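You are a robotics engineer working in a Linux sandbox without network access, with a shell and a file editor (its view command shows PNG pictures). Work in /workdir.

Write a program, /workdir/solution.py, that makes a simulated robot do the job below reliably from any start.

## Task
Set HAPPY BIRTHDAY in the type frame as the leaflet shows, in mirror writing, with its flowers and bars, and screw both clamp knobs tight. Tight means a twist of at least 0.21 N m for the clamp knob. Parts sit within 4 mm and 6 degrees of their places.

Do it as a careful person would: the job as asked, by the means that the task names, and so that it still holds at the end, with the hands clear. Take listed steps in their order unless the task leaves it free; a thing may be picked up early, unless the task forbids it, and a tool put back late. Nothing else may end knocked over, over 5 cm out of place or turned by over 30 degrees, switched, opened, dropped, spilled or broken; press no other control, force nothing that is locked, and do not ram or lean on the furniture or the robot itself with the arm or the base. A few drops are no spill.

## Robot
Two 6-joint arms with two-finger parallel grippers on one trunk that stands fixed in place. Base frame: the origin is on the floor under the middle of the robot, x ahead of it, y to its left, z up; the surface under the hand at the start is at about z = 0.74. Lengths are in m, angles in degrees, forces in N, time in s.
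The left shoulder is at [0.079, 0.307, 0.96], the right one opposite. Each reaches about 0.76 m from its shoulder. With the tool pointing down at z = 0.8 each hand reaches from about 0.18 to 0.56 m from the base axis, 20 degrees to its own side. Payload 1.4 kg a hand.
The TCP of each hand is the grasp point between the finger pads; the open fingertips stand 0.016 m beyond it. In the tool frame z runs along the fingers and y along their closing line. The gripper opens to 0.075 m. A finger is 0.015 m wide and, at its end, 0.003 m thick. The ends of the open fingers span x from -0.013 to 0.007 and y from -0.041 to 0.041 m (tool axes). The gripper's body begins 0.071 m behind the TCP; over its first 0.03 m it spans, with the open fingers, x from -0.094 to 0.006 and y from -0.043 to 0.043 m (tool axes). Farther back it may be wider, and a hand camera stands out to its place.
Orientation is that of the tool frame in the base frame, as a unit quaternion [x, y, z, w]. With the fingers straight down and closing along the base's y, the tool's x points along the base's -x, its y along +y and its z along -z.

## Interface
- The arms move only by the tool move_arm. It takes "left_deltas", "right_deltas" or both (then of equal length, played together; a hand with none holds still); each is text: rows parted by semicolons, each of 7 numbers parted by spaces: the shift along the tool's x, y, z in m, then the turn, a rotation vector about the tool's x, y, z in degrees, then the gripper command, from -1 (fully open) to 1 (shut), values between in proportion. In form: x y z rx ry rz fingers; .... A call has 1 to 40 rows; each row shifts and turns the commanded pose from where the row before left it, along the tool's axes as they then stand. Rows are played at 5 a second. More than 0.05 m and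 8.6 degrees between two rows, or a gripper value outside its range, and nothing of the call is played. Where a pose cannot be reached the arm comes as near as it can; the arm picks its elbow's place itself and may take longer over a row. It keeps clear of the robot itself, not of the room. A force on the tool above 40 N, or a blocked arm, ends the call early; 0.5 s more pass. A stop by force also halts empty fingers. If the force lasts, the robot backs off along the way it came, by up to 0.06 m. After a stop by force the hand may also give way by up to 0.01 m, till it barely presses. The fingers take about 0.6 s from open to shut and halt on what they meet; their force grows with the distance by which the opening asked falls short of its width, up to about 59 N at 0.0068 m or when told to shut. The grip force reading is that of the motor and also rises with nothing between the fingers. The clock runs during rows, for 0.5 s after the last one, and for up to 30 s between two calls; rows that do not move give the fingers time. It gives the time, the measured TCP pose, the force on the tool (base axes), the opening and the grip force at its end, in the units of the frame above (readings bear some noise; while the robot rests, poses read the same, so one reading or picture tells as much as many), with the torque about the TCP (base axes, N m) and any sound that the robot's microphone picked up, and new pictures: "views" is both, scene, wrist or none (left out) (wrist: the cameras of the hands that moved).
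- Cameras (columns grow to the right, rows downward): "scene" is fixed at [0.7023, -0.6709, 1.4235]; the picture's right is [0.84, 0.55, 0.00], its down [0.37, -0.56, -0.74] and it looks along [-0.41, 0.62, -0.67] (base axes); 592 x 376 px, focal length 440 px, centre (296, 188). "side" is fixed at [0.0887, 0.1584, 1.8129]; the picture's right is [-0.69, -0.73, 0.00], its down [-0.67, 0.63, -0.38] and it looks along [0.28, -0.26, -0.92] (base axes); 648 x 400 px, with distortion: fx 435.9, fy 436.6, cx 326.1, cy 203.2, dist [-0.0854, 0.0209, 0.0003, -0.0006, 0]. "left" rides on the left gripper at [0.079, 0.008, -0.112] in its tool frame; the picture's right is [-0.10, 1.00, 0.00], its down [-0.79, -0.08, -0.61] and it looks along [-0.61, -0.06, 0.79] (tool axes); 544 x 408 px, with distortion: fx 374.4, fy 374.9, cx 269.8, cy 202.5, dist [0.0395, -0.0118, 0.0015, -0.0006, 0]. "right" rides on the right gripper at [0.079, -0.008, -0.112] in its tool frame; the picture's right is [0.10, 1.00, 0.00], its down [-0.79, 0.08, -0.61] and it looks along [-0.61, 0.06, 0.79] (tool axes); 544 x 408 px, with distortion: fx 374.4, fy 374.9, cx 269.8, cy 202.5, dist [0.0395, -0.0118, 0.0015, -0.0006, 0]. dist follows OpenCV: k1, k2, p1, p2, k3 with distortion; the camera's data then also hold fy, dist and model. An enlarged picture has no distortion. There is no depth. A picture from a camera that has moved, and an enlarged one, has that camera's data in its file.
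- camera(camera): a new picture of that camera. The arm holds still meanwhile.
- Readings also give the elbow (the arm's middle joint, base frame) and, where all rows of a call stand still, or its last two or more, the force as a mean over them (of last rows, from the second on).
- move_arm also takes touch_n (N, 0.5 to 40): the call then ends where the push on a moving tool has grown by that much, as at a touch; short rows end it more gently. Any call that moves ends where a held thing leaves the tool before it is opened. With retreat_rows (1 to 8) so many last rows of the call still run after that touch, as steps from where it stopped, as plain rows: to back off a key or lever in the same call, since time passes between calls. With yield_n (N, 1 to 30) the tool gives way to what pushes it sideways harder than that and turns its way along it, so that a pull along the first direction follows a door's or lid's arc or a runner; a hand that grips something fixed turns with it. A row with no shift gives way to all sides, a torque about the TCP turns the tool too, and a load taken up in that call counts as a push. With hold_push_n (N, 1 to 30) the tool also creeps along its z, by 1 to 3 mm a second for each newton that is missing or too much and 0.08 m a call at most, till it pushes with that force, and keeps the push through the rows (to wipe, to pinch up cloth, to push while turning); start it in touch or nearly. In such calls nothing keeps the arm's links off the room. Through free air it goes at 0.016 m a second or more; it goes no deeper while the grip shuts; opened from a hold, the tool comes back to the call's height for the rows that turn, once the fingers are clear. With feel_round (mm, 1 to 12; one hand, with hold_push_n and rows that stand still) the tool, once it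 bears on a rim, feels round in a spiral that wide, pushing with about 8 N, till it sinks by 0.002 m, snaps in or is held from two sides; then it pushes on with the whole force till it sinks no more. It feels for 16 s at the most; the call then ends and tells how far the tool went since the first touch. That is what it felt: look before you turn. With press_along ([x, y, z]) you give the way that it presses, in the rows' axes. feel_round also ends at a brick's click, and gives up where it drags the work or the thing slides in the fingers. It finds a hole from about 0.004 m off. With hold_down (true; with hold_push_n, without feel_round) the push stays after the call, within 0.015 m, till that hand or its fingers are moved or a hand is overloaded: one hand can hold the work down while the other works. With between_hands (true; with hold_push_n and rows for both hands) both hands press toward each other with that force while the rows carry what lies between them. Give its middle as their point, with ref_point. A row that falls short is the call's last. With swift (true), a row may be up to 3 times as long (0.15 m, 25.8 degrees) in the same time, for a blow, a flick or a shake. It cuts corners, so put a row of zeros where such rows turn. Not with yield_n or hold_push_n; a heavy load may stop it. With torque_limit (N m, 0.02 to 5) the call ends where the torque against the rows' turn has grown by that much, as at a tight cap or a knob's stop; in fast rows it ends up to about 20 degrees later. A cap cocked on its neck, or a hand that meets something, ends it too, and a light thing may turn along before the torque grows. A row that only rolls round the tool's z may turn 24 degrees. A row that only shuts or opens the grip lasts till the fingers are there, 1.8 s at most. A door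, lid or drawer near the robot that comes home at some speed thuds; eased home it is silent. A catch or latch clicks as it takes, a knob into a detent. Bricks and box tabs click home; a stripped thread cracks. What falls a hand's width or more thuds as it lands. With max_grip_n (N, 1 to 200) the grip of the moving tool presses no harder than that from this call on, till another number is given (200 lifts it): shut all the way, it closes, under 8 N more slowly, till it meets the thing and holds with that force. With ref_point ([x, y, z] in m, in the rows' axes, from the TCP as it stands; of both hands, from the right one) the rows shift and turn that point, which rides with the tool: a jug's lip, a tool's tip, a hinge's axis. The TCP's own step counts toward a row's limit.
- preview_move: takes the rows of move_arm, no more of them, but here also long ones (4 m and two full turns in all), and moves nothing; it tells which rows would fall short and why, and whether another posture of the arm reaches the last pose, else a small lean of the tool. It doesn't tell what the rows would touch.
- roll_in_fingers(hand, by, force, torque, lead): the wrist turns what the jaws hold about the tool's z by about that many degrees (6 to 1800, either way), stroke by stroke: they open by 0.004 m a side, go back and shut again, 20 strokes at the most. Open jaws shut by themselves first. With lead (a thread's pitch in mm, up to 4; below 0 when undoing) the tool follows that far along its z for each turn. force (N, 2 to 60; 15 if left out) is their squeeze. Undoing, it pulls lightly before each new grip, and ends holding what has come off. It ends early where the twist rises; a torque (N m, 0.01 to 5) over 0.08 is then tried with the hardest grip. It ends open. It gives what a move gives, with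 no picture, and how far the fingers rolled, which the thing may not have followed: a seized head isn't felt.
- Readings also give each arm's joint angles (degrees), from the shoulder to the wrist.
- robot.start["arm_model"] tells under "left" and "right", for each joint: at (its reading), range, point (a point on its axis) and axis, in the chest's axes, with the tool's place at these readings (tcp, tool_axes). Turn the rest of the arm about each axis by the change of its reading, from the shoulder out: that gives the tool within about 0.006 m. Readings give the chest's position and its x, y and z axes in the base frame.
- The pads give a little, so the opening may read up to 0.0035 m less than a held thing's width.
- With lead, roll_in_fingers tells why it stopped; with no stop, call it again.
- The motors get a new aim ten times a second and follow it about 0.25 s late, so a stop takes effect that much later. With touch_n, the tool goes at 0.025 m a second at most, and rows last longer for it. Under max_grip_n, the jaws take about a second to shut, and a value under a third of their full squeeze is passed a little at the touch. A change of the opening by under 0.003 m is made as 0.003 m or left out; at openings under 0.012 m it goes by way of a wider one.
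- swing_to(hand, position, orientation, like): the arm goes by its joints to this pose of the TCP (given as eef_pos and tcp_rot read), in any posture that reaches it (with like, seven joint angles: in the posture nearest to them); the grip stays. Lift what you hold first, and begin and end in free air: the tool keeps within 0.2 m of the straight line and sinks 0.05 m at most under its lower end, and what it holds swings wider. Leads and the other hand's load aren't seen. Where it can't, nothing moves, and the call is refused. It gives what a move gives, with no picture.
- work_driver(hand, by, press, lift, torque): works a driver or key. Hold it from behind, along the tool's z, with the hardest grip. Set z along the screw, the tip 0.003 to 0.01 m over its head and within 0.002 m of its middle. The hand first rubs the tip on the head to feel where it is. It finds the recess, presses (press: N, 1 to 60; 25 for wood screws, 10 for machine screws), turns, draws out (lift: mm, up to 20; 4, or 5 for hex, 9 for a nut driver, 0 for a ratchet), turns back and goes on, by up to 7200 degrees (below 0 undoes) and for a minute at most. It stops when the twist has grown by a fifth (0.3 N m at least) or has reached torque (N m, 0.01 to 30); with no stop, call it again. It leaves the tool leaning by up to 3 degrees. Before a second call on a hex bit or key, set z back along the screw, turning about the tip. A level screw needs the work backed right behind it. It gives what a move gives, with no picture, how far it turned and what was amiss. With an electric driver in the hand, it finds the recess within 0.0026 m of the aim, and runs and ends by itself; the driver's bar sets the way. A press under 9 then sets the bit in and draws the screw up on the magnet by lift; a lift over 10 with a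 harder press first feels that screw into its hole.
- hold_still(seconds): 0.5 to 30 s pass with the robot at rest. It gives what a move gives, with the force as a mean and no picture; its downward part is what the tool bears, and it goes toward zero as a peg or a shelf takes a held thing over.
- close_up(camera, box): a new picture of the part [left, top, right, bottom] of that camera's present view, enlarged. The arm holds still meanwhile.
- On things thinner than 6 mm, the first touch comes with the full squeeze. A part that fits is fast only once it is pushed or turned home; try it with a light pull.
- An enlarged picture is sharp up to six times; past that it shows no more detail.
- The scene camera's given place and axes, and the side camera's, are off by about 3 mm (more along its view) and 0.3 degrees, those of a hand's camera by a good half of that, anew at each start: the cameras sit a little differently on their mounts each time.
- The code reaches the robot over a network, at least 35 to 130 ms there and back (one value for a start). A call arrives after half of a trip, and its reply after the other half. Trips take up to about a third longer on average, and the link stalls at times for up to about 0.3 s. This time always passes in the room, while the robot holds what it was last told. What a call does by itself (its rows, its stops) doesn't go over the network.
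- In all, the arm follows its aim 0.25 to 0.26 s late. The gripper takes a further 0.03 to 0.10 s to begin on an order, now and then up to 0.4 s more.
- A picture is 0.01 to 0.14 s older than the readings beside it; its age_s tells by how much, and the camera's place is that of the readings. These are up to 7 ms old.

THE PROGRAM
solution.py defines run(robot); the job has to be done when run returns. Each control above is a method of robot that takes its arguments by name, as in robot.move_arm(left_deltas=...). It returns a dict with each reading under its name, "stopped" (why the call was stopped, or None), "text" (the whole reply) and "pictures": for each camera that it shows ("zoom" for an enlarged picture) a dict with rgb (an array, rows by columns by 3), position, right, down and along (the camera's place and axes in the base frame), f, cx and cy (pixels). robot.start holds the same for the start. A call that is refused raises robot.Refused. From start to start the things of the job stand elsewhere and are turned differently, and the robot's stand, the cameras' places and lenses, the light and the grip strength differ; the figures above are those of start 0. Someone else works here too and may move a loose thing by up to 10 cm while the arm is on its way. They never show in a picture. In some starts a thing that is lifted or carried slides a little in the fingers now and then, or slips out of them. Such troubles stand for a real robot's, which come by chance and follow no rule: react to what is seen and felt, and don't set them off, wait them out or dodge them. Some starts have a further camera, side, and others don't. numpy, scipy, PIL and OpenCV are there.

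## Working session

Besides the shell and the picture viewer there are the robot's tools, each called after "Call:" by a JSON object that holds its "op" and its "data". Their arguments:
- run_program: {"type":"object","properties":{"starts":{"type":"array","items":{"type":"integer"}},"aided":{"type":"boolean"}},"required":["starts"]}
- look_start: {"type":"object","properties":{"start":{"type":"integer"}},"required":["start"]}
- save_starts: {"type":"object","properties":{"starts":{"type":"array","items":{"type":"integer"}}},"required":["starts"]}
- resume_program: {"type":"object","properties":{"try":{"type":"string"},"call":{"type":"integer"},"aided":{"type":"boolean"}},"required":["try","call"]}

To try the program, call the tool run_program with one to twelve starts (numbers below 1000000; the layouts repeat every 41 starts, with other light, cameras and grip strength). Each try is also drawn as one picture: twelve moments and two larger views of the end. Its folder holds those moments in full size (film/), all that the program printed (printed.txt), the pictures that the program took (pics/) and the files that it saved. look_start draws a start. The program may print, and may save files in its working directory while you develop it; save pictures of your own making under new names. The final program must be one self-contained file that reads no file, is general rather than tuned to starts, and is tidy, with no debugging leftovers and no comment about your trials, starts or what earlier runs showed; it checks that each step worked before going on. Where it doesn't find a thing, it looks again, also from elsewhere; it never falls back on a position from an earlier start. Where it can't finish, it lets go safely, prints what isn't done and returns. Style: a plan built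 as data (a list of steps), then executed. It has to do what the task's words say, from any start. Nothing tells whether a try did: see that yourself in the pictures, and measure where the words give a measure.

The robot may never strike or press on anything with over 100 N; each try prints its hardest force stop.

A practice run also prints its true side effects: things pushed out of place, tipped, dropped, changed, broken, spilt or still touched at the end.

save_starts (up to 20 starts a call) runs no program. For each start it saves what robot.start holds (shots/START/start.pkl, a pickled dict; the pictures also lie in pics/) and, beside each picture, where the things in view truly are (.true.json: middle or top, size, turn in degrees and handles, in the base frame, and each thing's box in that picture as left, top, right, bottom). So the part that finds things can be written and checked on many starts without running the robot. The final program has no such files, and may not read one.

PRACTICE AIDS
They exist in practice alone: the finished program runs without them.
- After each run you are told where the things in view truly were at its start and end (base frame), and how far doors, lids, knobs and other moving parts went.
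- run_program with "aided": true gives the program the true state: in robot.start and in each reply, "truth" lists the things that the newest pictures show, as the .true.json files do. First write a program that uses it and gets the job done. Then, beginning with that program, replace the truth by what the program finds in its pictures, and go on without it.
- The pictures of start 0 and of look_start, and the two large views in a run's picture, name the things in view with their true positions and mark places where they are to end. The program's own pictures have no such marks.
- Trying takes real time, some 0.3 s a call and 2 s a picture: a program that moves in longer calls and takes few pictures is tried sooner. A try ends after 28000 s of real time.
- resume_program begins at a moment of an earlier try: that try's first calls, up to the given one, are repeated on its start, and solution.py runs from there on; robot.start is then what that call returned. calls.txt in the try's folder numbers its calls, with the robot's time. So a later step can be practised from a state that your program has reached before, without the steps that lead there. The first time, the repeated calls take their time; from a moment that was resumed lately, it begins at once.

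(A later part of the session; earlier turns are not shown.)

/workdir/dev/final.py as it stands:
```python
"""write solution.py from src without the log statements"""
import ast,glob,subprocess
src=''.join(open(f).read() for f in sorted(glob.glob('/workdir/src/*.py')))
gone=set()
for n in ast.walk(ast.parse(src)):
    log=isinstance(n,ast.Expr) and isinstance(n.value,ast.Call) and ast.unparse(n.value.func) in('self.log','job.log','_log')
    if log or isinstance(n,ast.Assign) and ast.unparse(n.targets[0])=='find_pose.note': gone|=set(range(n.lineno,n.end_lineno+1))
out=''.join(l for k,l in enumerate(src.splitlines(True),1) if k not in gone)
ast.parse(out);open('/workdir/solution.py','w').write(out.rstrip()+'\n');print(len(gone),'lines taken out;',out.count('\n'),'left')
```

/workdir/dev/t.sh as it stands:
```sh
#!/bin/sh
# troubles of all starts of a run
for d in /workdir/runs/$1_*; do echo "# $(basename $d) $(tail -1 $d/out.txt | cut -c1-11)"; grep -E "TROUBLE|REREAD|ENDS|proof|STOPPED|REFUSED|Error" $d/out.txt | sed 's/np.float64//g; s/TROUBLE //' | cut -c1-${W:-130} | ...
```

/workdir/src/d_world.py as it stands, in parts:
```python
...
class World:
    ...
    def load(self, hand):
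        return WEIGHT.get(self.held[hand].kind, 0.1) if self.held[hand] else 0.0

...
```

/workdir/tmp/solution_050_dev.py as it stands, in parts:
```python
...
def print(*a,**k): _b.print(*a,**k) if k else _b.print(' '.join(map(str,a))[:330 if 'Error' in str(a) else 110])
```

Call:
{"op": "run_program", "data": {"starts": [85,86,87,88,89,90,91,92,93,94,95,96], "aided": true}}

```text
start 85: the program ran to its end; ended at 1517 s after 807 calls; force stops 0; side effects: none; picture: runs/058_start85/film.png
truly, at the start (base frame, m): flower type block middle [0.607, -0.024, 0.752], turned -151.0 degrees; letter h type block middle [0.476, -0.17, 0.752], turned 64.0 degrees; letter a type block middle [0.592, 0.03, 0.752], turned 91.0 degrees; letter p type block middle [0.671, -0.305, 0.752], turned 92.0 degrees; letter p type block middle [0.291, 0.18, 0.752], turned -69.0 degrees; letter y type block middle [0.319, 0.251, 0.752], turned -96.0 degrees; flower type block middle [0.509, 0.377, 0.752], turned 114.0 degrees; letter b type block middle [0.401, 0.151, 0.752], turned 175.0 degrees; letter i type block middle [0.489, -0.344, 0.752], turned 36.0 degrees; letter r type block middle [0.479, 0.222, 0.752], turned -70.0 degrees; letter t type block middle [0.479, -0.259, 0.752], turned 106.0 degrees; letter h type block middle [0.379, 0.285, 0.752], turned -165.0 degrees; letter d type block middle [0.602, -0.373, 0.752], turned -158.0 degrees; letter a type block middle [0.357, -0.121, 0.752], turned 132.0 degrees; letter y type block middle [0.324, -0.264, 0.752], turned 54.0 degrees; spacing bar middle [0.555, 0.227, 0.747], turned -89.0 degrees
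truly, at the end (base frame, m): flower type block middle [0.508, 0.066, 0.758], turned -90.0 degrees; letter h type block middle [0.46, 0.001, 0.758], turned 90.0 degrees; letter a type block middle [0.46, 0.045, 0.758], turned -90.0 degrees; letter p type block middle [0.508, 0.02, 0.758], turned -90.0 degrees; letter p type block middle [0.508, 0.001, 0.758], turned -90.0 degrees; letter y type block middle [0.508, 0.041, 0.758], turned -90.0 degrees; flower type block middle [0.508, -0.068, 0.758], turned 90.0 degrees; letter b type block middle [0.46, -0.072, 0.758], turned -90.0 degrees; letter i type block middle [0.46, -0.056, 0.758], turned 90.0 degrees; letter r type block middle [0.46, -0.039, 0.758], turned -90.0 degrees; letter t type block middle [0.46, -0.019, 0.758], turned -90.0 degrees; letter h type block middle [0.508, -0.044, 0.758], turned 90.0 degrees; letter d type block middle [0.46, 0.022, 0.758], turned -90.0 degrees; letter a type block middle [0.508, -0.021, 0.758], turned -90.0 degrees; letter y type block middle [0.46, 0.069, 0.758], turned -90.0 degrees; spacing bar middle [0.532, 0.0, 0.753], turned -90.0 degrees
The type is set and both knobs are tight: their twist reads 0.46 and 0.45 N m.
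1319 s

start 86: the program ran to its end; ended at 2099 s after 1132 calls; force stops 0; side effects: none; picture: runs/058_start86/film.png
truly, at the start (base frame, m): flower type block middle [0.441, -0.021, 0.752], turned -163.0 degrees; letter h type block middle [0.463, -0.363, 0.752], turned -78.0 degrees; letter a type block middle [0.545, 0.4, 0.752], turned 53.0 degrees; letter p type block middle [0.427, 0.145, 0.752], turned -14.0 degrees; letter p type block middle [0.44, -0.45, 0.752], turned 70.0 degrees; letter y type block middle [0.706, -0.012, 0.752], turned -177.0 degrees; flower type block middle [0.565, 0.324, 0.752], turned -157.0 degrees; letter b type block middle [0.545, 0.179, 0.752], turned -103.0 degrees; letter i type block middle [0.397, -0.064, 0.752], turned 169.0 degrees; letter r type block middle [0.708, 0.068, 0.752], turned -163.0 degrees; letter t type block middle [0.433, -0.28, 0.752], turned 61.0 degrees; letter h type block middle [0.383, 0.377, 0.752], turned 40.0 degrees; letter d type block middle [0.49, -0.294, 0.752], turned -20.0 degrees; letter a type block middle [0.412, 0.215, 0.752], turned 134.0 degrees; letter y type block middle [0.427, -0.142, 0.752], turned 80.0 degrees; spacing bar middle [0.632, 0.201, 0.747], turned -94.0 degrees
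truly, at the end (base frame, m): flower type block middle [0.608, -0.118, 0.758], turned -90.0 degrees; letter h type block middle [0.608, -0.094, 0.758], turned 90.0 degrees; letter a type block middle [0.608, -0.071, 0.758], turned -90.0 degrees; letter p type block middle [0.608, -0.03, 0.758], turned -90.0 degrees; letter p type block middle [0.608, -0.049, 0.758], turned -90.0 degrees; letter y type block middle [0.608, -0.009, 0.758], turned -90.0 degrees; flower type block middle [0.608, 0.016, 0.758], turned 90.0 degrees; letter b type block middle [0.56, -0.122, 0.758], turned -90.0 degrees; letter i type block middle [0.56, -0.106, 0.758], turned -90.0 degrees; letter r type block middle [0.56, -0.089, 0.758], turned -90.0 degrees; letter t type block middle [0.56, -0.069, 0.758], turned -90.0 degrees; letter h type block middle [0.56, -0.049, 0.758], turned -90.0 degrees; letter d type block middle [0.56, -0.028, 0.758], turned -90.0 degrees; letter a type block middle [0.56, -0.005, 0.758], turned -90.0 degrees; letter y type block middle [0.56, 0.019, 0.758], turned -90.0 degrees; spacing bar middle [0.632, -0.05, 0.753], turned -90.0 degrees
The type is set and both knobs are tight: their twist reads 0.43 and 0.46 N m.
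1795 s

start 87: the program ran to its end; ended at 1501 s after 799 calls; force stops 0; side effects: none; picture: runs/058_start87/film.png
truly, at the start (base frame, m): flower type block middle [0.228, -0.063, 0.752], turned 136.0 degrees; letter h type block middle [0.33, -0.26, 0.752], turned 66.0 degrees; letter a type block middle [0.274, 0.018, 0.752], turned -131.0 degrees; letter p type block middle [0.278, 0.179, 0.752], turned -55.0 degrees; letter p type block middle [0.331, -0.32, 0.752], turned -130.0 degrees; letter y type block middle [0.252, 0.099, 0.752], turned 5.0 degrees; flower type block middle [0.481, 0.233, 0.752], turned -8.0 degrees; letter b type block middle [0.574, 0.148, 0.752], turned 157.0 degrees; letter i type block middle [0.285, -0.042, 0.752], turned 123.0 degrees; letter r type block middle [0.302, 0.45, 0.752], turned 37.0 degrees; letter t type block middle [0.264, -0.2, 0.752], turned -110.0 degrees; letter h type block middle [0.447, 0.299, 0.752], turned 50.0 degrees; letter d type block middle [0.391, -0.239, 0.752], turned -57.0 degrees; letter a type block middle [0.539, -0.054, 0.752], turned -91.0 degrees; letter y type block middle [0.362, -0.138, 0.752], turned -146.0 degrees; spacing bar middle [0.524, 0.27, 0.747], turned -89.0 degrees
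truly, at the end (base frame, m): flower type block middle [0.458, 0.118, 0.758], turned 90.0 degrees; letter h type block middle [0.409, 0.051, 0.758], turned 90.0 degrees; letter a type block middle [0.458, 0.029, 0.758], turned -90.0 degrees; letter p type block middle [0.458, 0.051, 0.758], turned -90.0 degrees; letter p type block middle [0.458, 0.07, 0.758], turned -90.0 degrees; letter y type block middle [0.41, 0.119, 0.758], turned -90.0 degrees; flower type block middle [0.458, -0.018, 0.758], turned -90.0 degrees; letter b type block middle [0.41, -0.022, 0.758], turned -90.0 degrees; letter i type block middle [0.41, -0.006, 0.758], turned 90.0 degrees; letter r type block middle [0.41, 0.011, 0.758], turned -90.0 degrees; letter t type block middle [0.41, 0.031, 0.758], turned -90.0 degrees; letter h type block middle [0.458, 0.006, 0.758], turned -90.0 degrees; letter d type block middle [0.409, 0.072, 0.758], turned -90.0 degrees; letter a type block middle [0.41, 0.095, 0.758], turned -90.0 degrees; letter y type block middle [0.458, 0.091, 0.758], turned -90.0 degrees; spacing bar middle [0.482, 0.05, 0.753], turned -90.0 degrees
The type is set and both knobs are tight: their twist reads 0.41 and 0.44 N m.
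1380 s

start 88: the program ran to its end; ended at 1601 s after 816 calls; force stops 0; side effects: none; picture: runs/058_start88/film.png
truly, at the start (base frame, m): flower type block middle [0.565, -0.027, 0.752], turned 86.0 degrees; letter h type block middle [0.204, -0.195, 0.752], turned 88.0 degrees; letter a type block middle [0.346, 0.314, 0.752], turned -146.0 degrees; letter p type block middle [0.292, -0.387, 0.752], turned 179.0 degrees; letter p type block middle [0.313, -0.289, 0.752], turned 122.0 degrees; letter y type block middle [0.399, 0.372, 0.752], turned 94.0 degrees; flower type block middle [0.367, 0.224, 0.752], turned 63.0 degrees; letter b type block middle [0.238, 0.27, 0.752], turned -169.0 degrees; letter i type block middle [0.267, -0.037, 0.752], turned 158.0 degrees; letter r type block middle [0.592, 0.36, 0.752], turned 171.0 degrees; letter t type block middle [0.229, 0.021, 0.752], turned -48.0 degrees; letter h type block middle [0.286, 0.331, 0.752], turned 0.0 degrees; letter d type block middle [0.409, -0.163, 0.752], turned 52.0 degrees; letter a type block middle [0.283, 0.085, 0.752], turned 26.0 degrees; letter y type block middle [0.556, 0.093, 0.752], turned 11.0 degrees; spacing bar middle [0.498, 0.21, 0.747], turned -86.0 degrees
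truly, at the end (base frame, m): flower type block middle [0.458, 0.066, 0.758], turned 90.0 degrees; letter h type block middle [0.41, 0.001, 0.758], turned 90.0 degrees; letter a type block middle [0.41, 0.045, 0.758], turned -90.0 degrees; letter p type block middle [0.458, 0.02, 0.758], turned -90.0 degrees; letter p type block middle [0.458, 0.001, 0.758], turned -90.0 degrees; letter y type block middle [0.458, 0.041, 0.758], turned -90.0 degrees; flower type block middle [0.458, -0.068, 0.758], turned -90.0 degrees; letter b type block middle [0.41, -0.072, 0.758], turned -90.0 degrees; letter i type block middle [0.41, -0.056, 0.758], turned -90.0 degrees; letter r type block middle [0.41, -0.039, 0.758], turned -90.0 degrees; letter t type block middle [0.41, -0.019, 0.758], turned -90.0 degrees; letter h type block middle [0.458, -0.044, 0.758], turned -90.0 degrees; letter d type block middle [0.41, 0.022, 0.758], turned -90.0 degrees; letter a type block middle [0.458, -0.021, 0.758], turned -90.0 degrees; letter y type block middle [0.41, 0.068, 0.758], turned -90.0 degrees; spacing bar middle [0.482, 0.0, 0.753], turned -90.0 degrees
The type is set and both knobs are tight: their twist reads 0.53 and 0.43 N m.
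1378 s

start 89: the program ran to its end; ended at 1645 s after 861 calls; force stops 0; side effects: none; picture: runs/058_start89/film.png
truly, at the start (base frame, m): flower type block middle [0.454, -0.123, 0.752], turned -152.0 degrees; letter h type block middle [0.314, 0.044, 0.752], turned -80.0 degrees; letter a type block middle [0.306, 0.121, 0.752], turned 81.0 degrees; letter p type block middle [0.588, -0.284, 0.752], turned 88.0 degrees; letter p type block middle [0.328, -0.087, 0.752], turned -99.0 degrees; letter y type block middle [0.272, 0.378, 0.752], turned -108.0 degrees; flower type block middle [0.644, 0.328, 0.752], turned 28.0 degrees; letter b type block middle [0.387, 0.242, 0.752], turned -171.0 degrees; letter i type block middle [0.262, -0.137, 0.752], turned 65.0 degrees; letter r type block middle [0.327, 0.263, 0.752], turned 155.0 degrees; letter t type block middle [0.306, -0.253, 0.752], turned 6.0 degrees; letter h type block middle [0.337, 0.194, 0.752], turned -14.0 degrees; letter d type block middle [0.335, -0.039, 0.752], turned -83.0 degrees; letter a type block middle [0.56, 0.27, 0.752], turned -104.0 degrees; letter y type block middle [0.322, -0.174, 0.752], turned 62.0 degrees; spacing bar middle [0.615, 0.403, 0.747], turned 172.0 degrees
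truly, at the end (base frame, m): flower type block middle [0.508, -0.018, 0.758], turned -90.0 degrees; letter h type block middle [0.508, 0.007, 0.758], turned -90.0 degrees; letter a type block middle [0.508, 0.03, 0.758], turned -90.0 degrees; letter p type block middle [0.508, 0.07, 0.758], turned -90.0 degrees; letter p type block middle [0.508, 0.051, 0.758], turned -90.0 degrees; letter y type block middle [0.508, 0.091, 0.758], turned -90.0 degrees; flower type block middle [0.508, 0.116, 0.758], turned -90.0 degrees; letter b type block middle [0.46, -0.022, 0.758], turned -90.0 degrees; letter i type block middle [0.46, -0.006, 0.758], turned 90.0 degrees; letter r type block middle [0.46, 0.011, 0.758], turned -90.0 degrees; letter t type block middle [0.46, 0.031, 0.758], turned -90.0 degrees; letter h type block middle [0.46, 0.051, 0.758], turned -90.0 degrees; letter d type block middle [0.46, 0.072, 0.758], turned -90.0 degrees; letter a type block middle [0.46, 0.095, 0.758], turned -90.0 degrees; letter y type block middle [0.46, 0.118, 0.758], turned -90.0 degrees; spacing bar middle [0.532, 0.05, 0.753], turned 90.0 degrees
The type is set and both knobs are tight: their twist reads 0.47 and 0.48 N m.
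1439 s

start 90: the program ran to its end; ended at 1369 s after 714 calls; force stops 0; side effects: none; picture: runs/058_start90/film.png
truly, at the start (base frame, m): flower type block middle [0.545, -0.05, 0.752], turned 136.0 degrees; letter h type block middle [0.208, -0.048, 0.752], turned -34.0 degrees; letter a type block middle [0.257, 0.387, 0.752], turned -160.0 degrees; letter p type block middle [0.558, 0.126, 0.752], turned 22.0 degrees; letter p type block middle [0.36, -0.185, 0.752], turned 152.0 degrees; letter y type block middle [0.333, 0.267, 0.752], turned -103.0 degrees; flower type block middle [0.357, 0.37, 0.752], turned -29.0 degrees; letter b type block middle [0.273, 0.283, 0.752], turned -67.0 degrees; letter i type block middle [0.25, 0.177, 0.752], turned 42.0 degrees; letter r type block middle [0.565, 0.006, 0.752], turned -175.0 degrees; letter t type block middle [0.363, -0.09, 0.752], turned -74.0 degrees; letter h type block middle [0.224, 0.263, 0.752], turned -94.0 degrees; letter d type block middle [0.584, -0.257, 0.752], turned -146.0 degrees; letter a type block middle [0.239, 0.338, 0.752], turned -85.0 degrees; letter y type block middle [0.414, -0.253, 0.752], turned -161.0 degrees; spacing bar middle [0.473, 0.344, 0.747], turned -76.0 degrees
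truly, at the end (base frame, m): flower type block middle [0.458, 0.166, 0.758], turned 90.0 degrees; letter h type block middle [0.458, 0.057, 0.758], turned -90.0 degrees; letter a type block middle [0.41, 0.145, 0.758], turned -90.0 degrees; letter p type block middle [0.458, 0.101, 0.758], turned -90.0 degrees; letter p type block middle [0.458, 0.12, 0.758], turned -90.0 degrees; letter y type block middle [0.458, 0.141, 0.758], turned -90.0 degrees; flower type block middle [0.458, 0.032, 0.758], turned -90.0 degrees; letter b type block middle [0.41, 0.028, 0.758], turned -90.0 degrees; letter i type block middle [0.41, 0.044, 0.758], turned -90.0 degrees; letter r type block middle [0.41, 0.061, 0.758], turned -90.0 degrees; letter t type block middle [0.41, 0.081, 0.758], turned -90.0 degrees; letter h type block middle [0.41, 0.101, 0.758], turned 90.0 degrees; letter d type block middle [0.41, 0.122, 0.758], turned -90.0 degrees; letter a type block middle [0.458, 0.08, 0.758], turned -90.0 degrees; letter y type block middle [0.41, 0.17, 0.758], turned -90.0 degrees; spacing bar middle [0.482, 0.1, 0.753], turned -90.0 degrees
The type is set and both knobs are tight: their twist reads 0.56 and 0.52 N m.
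1224 s

start 91: the program ran to its end; ended at 1507 s after 800 calls; force stops 0; side effects: none; picture: runs/058_start91/film.png
truly, at the start (base frame, m): flower type block middle [0.356, -0.202, 0.752], turned -76.0 degrees; letter h type block middle [0.367, -0.159, 0.752], turned 90.0 degrees; letter a type block middle [0.309, 0.229, 0.752], turned 70.0 degrees; letter p type block middle [0.26, -0.288, 0.752], turned 81.0 degrees; letter p type block middle [0.303, -0.326, 0.752], turned 98.0 degrees; letter y type block middle [0.559, 0.097, 0.752], turned -108.0 degrees; flower type block middle [0.229, 0.346, 0.752], turned 54.0 degrees; letter b type block middle [0.275, -0.035, 0.752], turned 63.0 degrees; letter i type block middle [0.527, -0.136, 0.752], turned 43.0 degrees; letter r type block middle [0.35, 0.385, 0.752], turned 109.0 degrees; letter t type block middle [0.229, -0.355, 0.752], turned -24.0 degrees; letter h type block middle [0.347, 0.16, 0.752], turned -51.0 degrees; letter d type block middle [0.549, -0.277, 0.752], turned -86.0 degrees; letter a type block middle [0.605, 0.306, 0.752], turned -79.0 degrees; letter y type block middle [0.234, -0.114, 0.752], turned 135.0 degrees; spacing bar middle [0.46, 0.29, 0.747], turned -84.0 degrees
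truly, at the end (base frame, m): flower type block middle [0.458, -0.068, 0.758], turned 90.0 degrees; letter h type block middle [0.458, -0.044, 0.758], turned 90.0 degrees; letter a type block middle [0.458, -0.021, 0.758], turned -90.0 degrees; letter p type block middle [0.458, 0.02, 0.758], turned -90.0 degrees; letter p type block middle [0.458, 0.001, 0.758], turned -90.0 degrees; letter y type block middle [0.41, 0.069, 0.758], turned -90.0 degrees; flower type block middle [0.458, 0.067, 0.758], turned -90.0 degrees; letter b type block middle [0.41, -0.072, 0.758], turned -90.0 degrees; letter i type block middle [0.41, -0.056, 0.758], turned 90.0 degrees; letter r type block middle [0.41, -0.039, 0.758], turned -90.0 degrees; letter t type block middle [0.41, -0.019, 0.758], turned -90.0 degrees; letter h type block middle [0.41, 0.001, 0.758], turned -90.0 degrees; letter d type block middle [0.41, 0.022, 0.758], turned -90.0 degrees; letter a type block middle [0.41, 0.045, 0.758], turned -90.0 degrees; letter y type block middle [0.458, 0.041, 0.758], turned -90.0 degrees; spacing bar middle [0.482, -0.001, 0.753], turned -90.0 degrees
The type is set and both knobs are tight: their twist reads 0.49 and 0.49 N m.
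1335 s

start 92: the program ran to its end; ended at 2019 s after 1111 calls; force stops 0; side effects: none; picture: runs/058_start92/film.png
truly, at the start (base frame, m): flower type block middle [0.381, -0.015, 0.752], turned -29.0 degrees; letter h type block middle [0.531, -0.376, 0.752], turned -72.0 degrees; letter a type block middle [0.582, 0.427, 0.752], turned 142.0 degrees; letter p type block middle [0.457, 0.213, 0.752], turned -172.0 degrees; letter p type block middle [0.433, -0.324, 0.752], turned 164.0 degrees; letter y type block middle [0.649, 0.389, 0.752], turned 166.0 degrees; flower type block middle [0.404, 0.066, 0.752], turned -125.0 degrees; letter b type block middle [0.486, 0.398, 0.752], turned 119.0 degrees; letter i type block middle [0.454, -0.111, 0.752], turned 42.0 degrees; letter r type block middle [0.719, -0.014, 0.752], turned 161.0 degrees; letter t type block middle [0.515, -0.23, 0.752], turned 161.0 degrees; letter h type block middle [0.534, 0.234, 0.752], turned -175.0 degrees; letter d type block middle [0.464, -0.395, 0.752], turned 122.0 degrees; letter a type block middle [0.452, 0.344, 0.752], turned -94.0 degrees; letter y type block middle [0.446, -0.266, 0.752], turned -114.0 degrees; spacing bar middle [0.614, 0.22, 0.747], turned -82.0 degrees
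truly, at the end (base frame, m): flower type block middle [0.608, 0.067, 0.758], turned -90.0 degrees; letter h type block middle [0.608, -0.043, 0.758], turned 90.0 degrees; letter a type block middle [0.56, 0.045, 0.758], turned -90.0 degrees; letter p type block middle [0.608, 0.021, 0.758], turned -90.0 degrees; letter p type block middle [0.608, 0.002, 0.758], turned -90.0 degrees; letter y type block middle [0.56, 0.069, 0.758], turned -90.0 degrees; flower type block middle [0.608, -0.067, 0.758], turned -90.0 degrees; letter b type block middle [0.56, -0.072, 0.758], turned -90.0 degrees; letter i type block middle [0.56, -0.056, 0.758], turned 90.0 degrees; letter r type block middle [0.56, -0.039, 0.758], turned -90.0 degrees; letter t type block middle [0.56, -0.019, 0.758], turned -90.0 degrees; letter h type block middle [0.56, 0.001, 0.758], turned 90.0 degrees; letter d type block middle [0.56, 0.022, 0.758], turned -90.0 degrees; letter a type block middle [0.608, -0.02, 0.758], turned -90.0 degrees; letter y type block middle [0.608, 0.042, 0.758], turned -90.0 degrees; spacing bar middle [0.584, 0.0, 0.753], turned 90.0 degrees
The type is set and both knobs are tight: their twist reads 0.41 and 0.44 N m.
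1706 s

start 93: the program ran to its end; ended at 1484 s after 797 calls; force stops 0; side effects: none; picture: runs/058_start93/film.png
truly, at the start (base frame, m): flower type block middle [0.395, -0.053, 0.752], turned 85.0 degrees; letter h type block middle [0.35, -0.315, 0.752], turned 27.0 degrees; letter a type block middle [0.493, 0.278, 0.752], turned -36.0 degrees; letter p type block middle [0.393, -0.184, 0.752], turned -144.0 degrees; letter p type block middle [0.252, 0.019, 0.752], turned -116.0 degrees; letter y type block middle [0.281, 0.28, 0.752], turned 51.0 degrees; flower type block middle [0.336, 0.343, 0.752], turned -167.0 degrees; letter b type block middle [0.271, 0.106, 0.752], turned 13.0 degrees; letter i type block middle [0.451, -0.06, 0.752], turned -32.0 degrees; letter r type block middle [0.495, 0.356, 0.752], turned -177.0 degrees; letter t type block middle [0.266, -0.204, 0.752], turned -31.0 degrees; letter h type block middle [0.223, 0.24, 0.752], turned -161.0 degrees; letter d type block middle [0.325, -0.136, 0.752], turned -78.0 degrees; letter a type block middle [0.572, 0.235, 0.752], turned 156.0 degrees; letter y type block middle [0.577, -0.039, 0.752], turned -178.0 degrees; spacing bar middle [0.484, 0.502, 0.747], turned -106.0 degrees
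truly, at the end (base frame, m): flower type block middle [0.458, 0.166, 0.758], turned 90.0 degrees; letter h type block middle [0.458, 0.056, 0.758], turned 90.0 degrees; letter a type block middle [0.458, 0.079, 0.758], turned -90.0 degrees; letter p type block middle [0.458, 0.101, 0.758], turned -90.0 degrees; letter p type block middle [0.458, 0.12, 0.758], turned -90.0 degrees; letter y type block middle [0.458, 0.141, 0.758], turned -90.0 degrees; flower type block middle [0.458, 0.032, 0.758], turned 90.0 degrees; letter b type block middle [0.41, 0.028, 0.758], turned -90.0 degrees; letter i type block middle [0.41, 0.044, 0.758], turned -90.0 degrees; letter r type block middle [0.41, 0.061, 0.758], turned -90.0 degrees; letter t type block middle [0.41, 0.081, 0.758], turned -90.0 degrees; letter h type block middle [0.41, 0.101, 0.758], turned 90.0 degrees; letter d type block middle [0.41, 0.122, 0.758], turned -90.0 degrees; letter a type block middle [0.41, 0.145, 0.758], turned -90.0 degrees; letter y type block middle [0.41, 0.169, 0.758], turned -90.0 degrees; spacing bar middle [0.434, 0.1, 0.753], turned 90.0 degrees
The type is set and both knobs are tight: their twist reads 0.43 and 0.43 N m.
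1285 s

start 94: the program ran to its end; ended at 1524 s after 799 calls; force stops 0; side effects: none; picture: runs/058_start94/film.png
truly, at the start (base frame, m): flower type block middle [0.298, -0.29, 0.752], turned 49.0 degrees; letter h type block middle [0.505, -0.138, 0.752], turned -65.0 degrees; letter a type block middle [0.709, 0.298, 0.752], turned 61.0 degrees; letter p type block middle [0.567, 0.089, 0.752], turned -60.0 degrees; letter p type block middle [0.239, 0.059, 0.752], turned -114.0 degrees; letter y type block middle [0.511, 0.213, 0.752], turned -121.0 degrees; flower type block middle [0.271, 0.005, 0.752], turned -162.0 degrees; letter b type block middle [0.338, 0.471, 0.752], turned -43.0 degrees; letter i type block middle [0.286, -0.058, 0.752], turned -177.0 degrees; letter r type block middle [0.316, 0.238, 0.752], turned -75.0 degrees; letter t type block middle [0.286, -0.202, 0.752], turned 109.0 degrees; letter h type block middle [0.478, 0.28, 0.752], turned 126.0 degrees; letter d type block middle [0.565, -0.022, 0.752], turned 135.0 degrees; letter a type block middle [0.433, 0.439, 0.752], turned -45.0 degrees; letter y type block middle [0.395, 0.187, 0.752], turned 84.0 degrees; spacing bar middle [0.564, 0.213, 0.747], turned -88.0 degrees
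truly, at the end (base frame, m): flower type block middle [0.458, 0.116, 0.758], turned 90.0 degrees; letter h type block middle [0.41, 0.051, 0.758], turned 90.0 degrees; letter a type block middle [0.41, 0.095, 0.758], turned -90.0 degrees; letter p type block middle [0.458, 0.07, 0.758], turned -90.0 degrees; letter p type block middle [0.458, 0.051, 0.758], turned -90.0 degrees; letter y type block middle [0.41, 0.119, 0.758], turned -90.0 degrees; flower type block middle [0.458, -0.018, 0.758], turned -90.0 degrees; letter b type block middle [0.41, -0.022, 0.758], turned -90.0 degrees; letter i type block middle [0.41, -0.006, 0.758], turned 90.0 degrees; letter r type block middle [0.41, 0.011, 0.758], turned -90.0 degrees; letter t type block middle [0.41, 0.031, 0.758], turned -90.0 degrees; letter h type block middle [0.458, 0.006, 0.758], turned 90.0 degrees; letter d type block middle [0.41, 0.072, 0.758], turned -90.0 degrees; letter a type block middle [0.458, 0.029, 0.758], turned -90.0 degrees; letter y type block middle [0.458, 0.091, 0.758], turned -90.0 degrees; spacing bar middle [0.434, 0.05, 0.753], turned 90.0 degrees
The type is set and both knobs are tight: their twist reads 0.51 and 0.45 N m.
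1311 s

start 95: the program ran to its end; ended at 1461 s after 785 calls; force stops 0; side effects: none; picture: runs/058_start95/film.png
truly, at the start (base frame, m): flower type block middle [0.596, 0.131, 0.752], turned -32.0 degrees; letter h type block middle [0.283, 0.072, 0.752], turned -79.0 degrees; letter a type block middle [0.296, 0.178, 0.752], turned 41.0 degrees; letter p type block middle [0.347, -0.077, 0.752], turned 99.0 degrees; letter p type block middle [0.402, -0.228, 0.752], turned -48.0 degrees; letter y type block middle [0.597, 0.204, 0.752], turned -157.0 degrees; flower type block middle [0.399, 0.439, 0.752], turned 155.0 degrees; letter b type block middle [0.46, 0.547, 0.752], turned -98.0 degrees; letter i type block middle [0.343, -0.136, 0.752], turned -139.0 degrees; letter r type block middle [0.357, 0.377, 0.752], turned 71.0 degrees; letter t type block middle [0.59, -0.262, 0.752], turned 162.0 degrees; letter h type block middle [0.338, 0.04, 0.752], turned 173.0 degrees; letter d type block middle [0.663, -0.178, 0.752], turned 29.0 degrees; letter a type block middle [0.278, 0.482, 0.752], turned 38.0 degrees; letter y type block middle [0.576, -0.008, 0.752], turned 80.0 degrees; spacing bar middle [0.6, 0.525, 0.747], turned -64.0 degrees
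truly, at the end (base frame, m): flower type block middle [0.508, 0.216, 0.758], turned -90.0 degrees; letter h type block middle [0.46, 0.151, 0.758], turned -90.0 degrees; letter a type block middle [0.508, 0.129, 0.758], turned -90.0 degrees; letter p type block middle [0.508, 0.17, 0.758], turned -90.0 degrees; letter p type block middle [0.508, 0.151, 0.758], turned -90.0 degrees; letter y type block middle [0.508, 0.191, 0.758], turned -90.0 degrees; flower type block middle [0.508, 0.082, 0.758], turned 90.0 degrees; letter b type block middle [0.46, 0.078, 0.758], turned -90.0 degrees; letter i type block middle [0.46, 0.094, 0.758], turned -90.0 degrees; letter r type block middle [0.46, 0.111, 0.758], turned -90.0 degrees; letter t type block middle [0.46, 0.131, 0.758], turned -90.0 degrees; letter h type block middle [0.508, 0.106, 0.758], turned 90.0 degrees; letter d type block middle [0.46, 0.172, 0.758], turned -90.0 degrees; letter a type block middle [0.46, 0.195, 0.758], turned -90.0 degrees; letter y type block middle [0.46, 0.218, 0.758], turned -90.0 degrees; spacing bar middle [0.484, 0.15, 0.753], turned 90.0 degrees
The type is set and both knobs are tight: their twist reads 0.46 and 0.41 N m.
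1304 s

start 96: the program ran to its end; ended at 1561 s after 796 calls; force stops 0; side effects: none; picture: runs/058_start96/film.png
truly, at the start (base frame, m): flower type block middle [0.608, -0.391, 0.752], turned 157.0 degrees; letter h type block middle [0.418, -0.211, 0.752], turned 141.0 degrees; letter a type block middle [0.27, -0.025, 0.752], turned -175.0 degrees; letter p type block middle [0.489, -0.406, 0.752], turned -138.0 degrees; letter p type block middle [0.228, -0.216, 0.752], turned 27.0 degrees; letter y type block middle [0.231, 0.105, 0.752], turned -26.0 degrees; flower type block middle [0.279, 0.253, 0.752], turned -9.0 degrees; letter b type block middle [0.465, 0.316, 0.752], turned 41.0 degrees; letter i type block middle [0.223, -0.136, 0.752], turned -66.0 degrees; letter r type block middle [0.31, 0.384, 0.752], turned 111.0 degrees; letter t type block middle [0.227, -0.287, 0.752], turned -66.0 degrees; letter h type block middle [0.307, 0.308, 0.752], turned 174.0 degrees; letter d type block middle [0.444, -0.291, 0.752], turned -5.0 degrees; letter a type block middle [0.58, -0.075, 0.752], turned 85.0 degrees; letter y type block middle [0.583, -0.005, 0.752], turned 118.0 degrees; spacing bar middle [0.542, 0.168, 0.747], turned 175.0 degrees
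truly, at the end (base frame, m): flower type block middle [0.458, -0.118, 0.758], turned -90.0 degrees; letter h type block middle [0.41, -0.049, 0.758], turned 90.0 degrees; letter a type block middle [0.458, -0.071, 0.758], turned -90.0 degrees; letter p type block middle [0.458, -0.049, 0.758], turned -90.0 degrees; letter p type block middle [0.458, -0.03, 0.758], turned -90.0 degrees; letter y type block middle [0.458, -0.009, 0.758], turned -90.0 degrees; flower type block middle [0.458, 0.017, 0.758], turned -90.0 degrees; letter b type block middle [0.41, -0.122, 0.758], turned -90.0 degrees; letter i type block middle [0.41, -0.106, 0.758], turned 90.0 degrees; letter r type block middle [0.41, -0.089, 0.758], turned -90.0 degrees; letter t type block middle [0.41, -0.069, 0.758], turned -90.0 degrees; letter h type block middle [0.458, -0.094, 0.758], turned 90.0 degrees; letter d type block middle [0.41, -0.028, 0.758], turned -90.0 degrees; letter a type block middle [0.41, -0.005, 0.758], turned -90.0 degrees; letter y type block middle [0.41, 0.019, 0.758], turned -90.0 degrees; spacing bar middle [0.482, -0.05, 0.753], turned 90.0 degrees
The type is set and both knobs are tight: their twist reads 0.46 and 0.42 N m.
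1333 s
```

```bash
cd /workdir; sh dev/t.sh 058; python3 - <<'E'
import pickle,glob
for d in sorted(glob.glob('/workdir/runs/058_*')):
    f=open(d+'/log.pkl','rb');pickle.load(f);last={};n=0
    try:
        while 1:
            _,k,r=pickle.load(f);n+=1
            t=r.get('truth');t=t.get('things',[]) if isinstance(t,dict) else t or []
            for x in t:
                if 'type block' not in x['name']: last[x['name'],round(x['centre'][0],2),round(x['centre'][1],2)]=(n,x)
    except EOFError: pass
    print(d[-7:],n)
    for (m,x) in sorted(last.values(),key=lambda v:-v[0])[:7]:
        if m>n-330 and not any(s in x['name'] for s in('leaflet','card')): print('   ',m,x['name'],x['centre'],x['yaw'],x['tilt'],x.get('foot_top_z'))
E
```

```text
# 058_start85  804  1508 
 804  1508 proof [] []
# 058_start86 1129  2090 
 909  1691 start knob 2 on its stud the knob does not get to its place 
1129  2090 proof [] []
# 058_start87  796  1493 
 620  1111 STOPPED move_arm stopped in row 13 (left hand): the held thing left the tool; the commanded pose is now the measured on
 620  1111 start knob 2 on its stud the knob slipped from the fingers 
 796  1493 proof [('Y', (-0.2), (1.6), (0.1)), ('*', (0.4), (2.5), (0.1))] []
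# 058_start88  813  1593 
   0     0 ENDS clamp [-0.005 -0.003 -0.001] 0.5704697986577181 0.7426470588235294 0.6842105263157895 0.10526315789473684 85 101
 813  1593 proof [] []
# 058_start89  858  1638 
 271   516 STOPPED move_arm stopped in row 9 (left hand): the held thing left the tool; the commanded pose is now the measured one
 271   516 lay spacing bar 2 the bar slipped from the fingers 
 858  1638 proof [] []
# 058_start90  711  1362 
 711  1362 proof [('Y', (-0.1), (1.5), (0.1)), ('clamp', (-1.4), (-0.7), (-0.3))] []
# 058_start91  797  1498 
 797  1498 proof [('*', (-0.4), (1.7), (-0.1))] []
# 058_start92 1108  2010 
1108  2010 proof [('Y', (-0.3), (1.5), (0.2)), ('*', (-0.3), (1.6), (0.3)), ('H', (-0.3), (1.6), (0.2)), ('A', (-0.3), (1.5), (0.2
# 058_start93  794  1477 
 794  1477 proof [] []
# 058_start94  796  1514 
   0     0 ENDS bar [ 0.008 -0.002  0.002] 0.9124087591240876 0.9791666666666666 0.9411764705882353 0.08333333333333337 125 141
 796  1514 proof [] []
# 058_start95  782  1455 
 114   240 set H of *HAPPY* the fingers did not close on the H 
 782  1455 proof [] []
# 058_start96  793  1551 
  95   222 set H of *HAPPY* the H is not where it was 
 793  1551 proof [] []
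start85 807
    807 spacing bar [0.532, 0.0, 0.753] -90.0 0 [0.746, 0.761]
start86 1132
    1132 spacing bar [0.632, -0.05, 0.753] -90.0 0 [0.746, 0.761]
start87 799
    799 spacing bar [0.482, 0.05, 0.753] -90.0 0 [0.746, 0.761]
start88 816
    816 spacing bar [0.482, 0.0, 0.753] -90.0 0 [0.746, 0.761]
start89 861
    861 spacing bar [0.532, 0.05, 0.753] 90.0 0 [0.746, 0.761]
start90 714
    714 spacing bar [0.482, 0.1, 0.753] -90.0 0 [0.746, 0.761]
start91 800
    800 spacing bar [0.482, -0.001, 0.753] -90.0 0 [0.746, 0.761]
start92 1111
    1111 spacing bar [0.584, 0.0, 0.753] 90.0 0 [0.746, 0.761]
start93 797
    797 spacing bar [0.434, 0.1, 0.753] 90.0 0 [0.746, 0.761]
start94 799
    799 spacing bar [0.434, 0.05, 0.753] 90.0 0 [0.746, 0.761]
start95 785
    785 spacing bar [0.484, 0.15, 0.753] 90.0 0 [0.746, 0.761]
start96 796
    796 spacing bar [0.482, -0.05, 0.753] 90.0 0 [0.746, 0.761]
```

```bash
cd /workdir; for d in runs/058_*; do awk -v n=$(basename $d) '/== lay the clamp/{f=1} /== start knob 1/{f=0} f&&/ hang /{o=o " h" $4} /stroke True/{k=k " " $5} END{print n, o, "K", k}' $d/out.txt; done
```

```text
058_start85  h1.6 K  21.0 21.1 20.6
058_start86  h0.8 K  20.7 21.4 21.4
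058_start87  h0.4 K  21.0 21.0 21.2
058_start88  h2.0 K  21.1 20.8 20.5
058_start89  h3.3 K  21.0 20.6 21.2
058_start90  h1.4 K  20.8 20.9 21.1
058_start91  h1.9 K  20.9 21.2 20.6
058_start92  h-0.8 h0.3 K  21.4 21.8 21.4
058_start93  h1.6 K  20.8 21.2 21.1
058_start94  h1.7 K  20.9 21.6 20.7
058_start95  h0.7 K  20.2 20.5 20.5
058_start96  h2.4 K  21.0 21.1 20.5
```

```bash
cd /workdir && cp solution.py tmp/solution_dev_058.py && python3 dev/final.py && python3 tmp/lint.py; wc solution.py; head -40 solution.py; tail -60 solution.py; grep -n "open(\|pickle\|truth\|import " solution.py
```

```text
38 lines taken out; 2735 left
undefined []
max 140 >140: 0 >150: []
[(2731, "print(f'Stopped: {trouble}. Not done: ' + '; '.join(text for text, _, _ in PLAN[k:]) + '.')"), (2733, "print(f'The type is set and both knobs are tight: their twist reads {job.twists[0]:.2f} and {job.twists[1]:.2f} N m.')")]
  2733  19118 146147 solution.py
"""Set HAPPY BIRTHDAY in the type frame as the leaflet shows and screw both clamp knobs tight.

The job is a list of steps (PLAN, at the end of the file). Every picture feeds one filter that
holds the places of the things and the errors of the arms; every move is aimed through it.
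"""
import itertools
from collections import Counter
from contextlib import suppress
from dataclasses import dataclass

import cv2
import numpy as np
from scipy.spatial import ConvexHull, KDTree
from scipy.spatial.transform import Rotation

MM, DEG = 1e-3, np.pi / 180
X, Y, Z = np.eye(3)
TABLE = 0.74
WORK_AREA = np.array([[0.12, -0.65], [0.88, 0.70]])


# ---------------------------------------------------------------- poses

def unit(v):
    return v / np.maximum(np.linalg.norm(v, axis=-1, keepdims=True), 1e-15)


def rot(v):
    return cv2.Rodrigues(np.array(v, float))[0]


def rotvec(R):
    return Rotation.from_matrix(R).as_rotvec()


def skew(v):
    return np.array([[0, -v[2], v[1]], [v[2], 0, -v[0]], [-v[1], v[0], 0]])


def pose(R, p=(0, 0, 0)):
        misses = {thing: offset(thing.place, self.world.in_frame(thing.T)) for thing in parts}
        for thing, miss in misses.items():
            if thing in unseen or np.linalg.norm(miss[:3]) > 4 * MM or abs(miss[5]) > 6 * DEG:
                raise Trouble(f'the {thing.kind} is not in its place')

    def finish(self):
        for arm in self.arms.values():
            arm.park()


def make_plan():
    """The steps, each as its description, its method and that method's arguments."""
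    steps = [('find the type frame', Typesetter.find_frame, ()), ('find the parts', Typesetter.find_parts, ()),
             ('fetch the parts behind the frame', Typesetter.fetch_far_parts, ())]
    x = INSIDE[0]
    for row, text in enumerate(ROWS):
        steps.append((f'lay spacing bar {row + 1}', Typesetter.lay_bar, (row, x - BAR[1] / 2)))
        if row:
            steps.append(('close up the first row', Typesetter.push_up, ([('bar', row)], 1.5 * MM)))
        x, y = x - BAR[1] - DEPTH, -INSIDE[1]
        for k, kind in enumerate(text):
            steps.append((f'set {kind} of {text}', Typesetter.set_block, (row, k, x + DEPTH / 2, y + WIDTH[kind] / 2)))
            y += WIDTH[kind]
    steps += [('close up the second row', Typesetter.push_up, ([(1, k) for k in range(len(ROWS[1]))], 2 * MM)),
              ('lay the clamp bar', Typesetter.lay_clamp, (x - CLAMP[1] / 2,))]
    for k in range(len(STUDS)):
        steps += [(f'start knob {k + 1} on its stud', Typesetter.start_knob, (k,)),
                  (f'screw knob {k + 1} tight', Typesetter.tighten_knob, (k, False))]
    return steps + [('see that knob 1 is still tight', Typesetter.tighten_knob, (0, True)),
                    ('check the forme', Typesetter.proof_read, ()), ('take the hands clear', Typesetter.finish, ())]


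PLAN = make_plan()
ATTEMPTS = 7


def carry_out(job, step):
    """Do one step, recovering and trying again after trouble; return the last trouble if it stays undone."""
    _, method, arguments = step
    job.arms[job.busy].command_known, trouble = False, None
    for _ in range(ATTEMPTS):
        try:
            if trouble:
                job.recover()
            return method(job, *arguments)
        except Exception as error:
            trouble = error
    return trouble


def run(robot):
    job = Typesetter(robot)
    for k, step in enumerate(PLAN):
        trouble = carry_out(job, step)
        if trouble:
            carry_out(job, ('let go', Typesetter.let_go, ()))
            carry_out(job, PLAN[-1])
            print(f'Stopped: {trouble}. Not done: ' + '; '.join(text for text, _, _ in PLAN[k:]) + '.')
            return
    print(f'The type is set and both knobs are tight: their twist reads {job.twists[0]:.2f} and {job.twists[1]:.2f} N m.')
6:import itertools
7:from collections import Counter
8:from contextlib import suppress
9:from dataclasses import dataclass
11:import cv2
12:import numpy as np
13:from scipy.spatial import ConvexHull, KDTree
14:from scipy.spatial.transform import Rotation
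```

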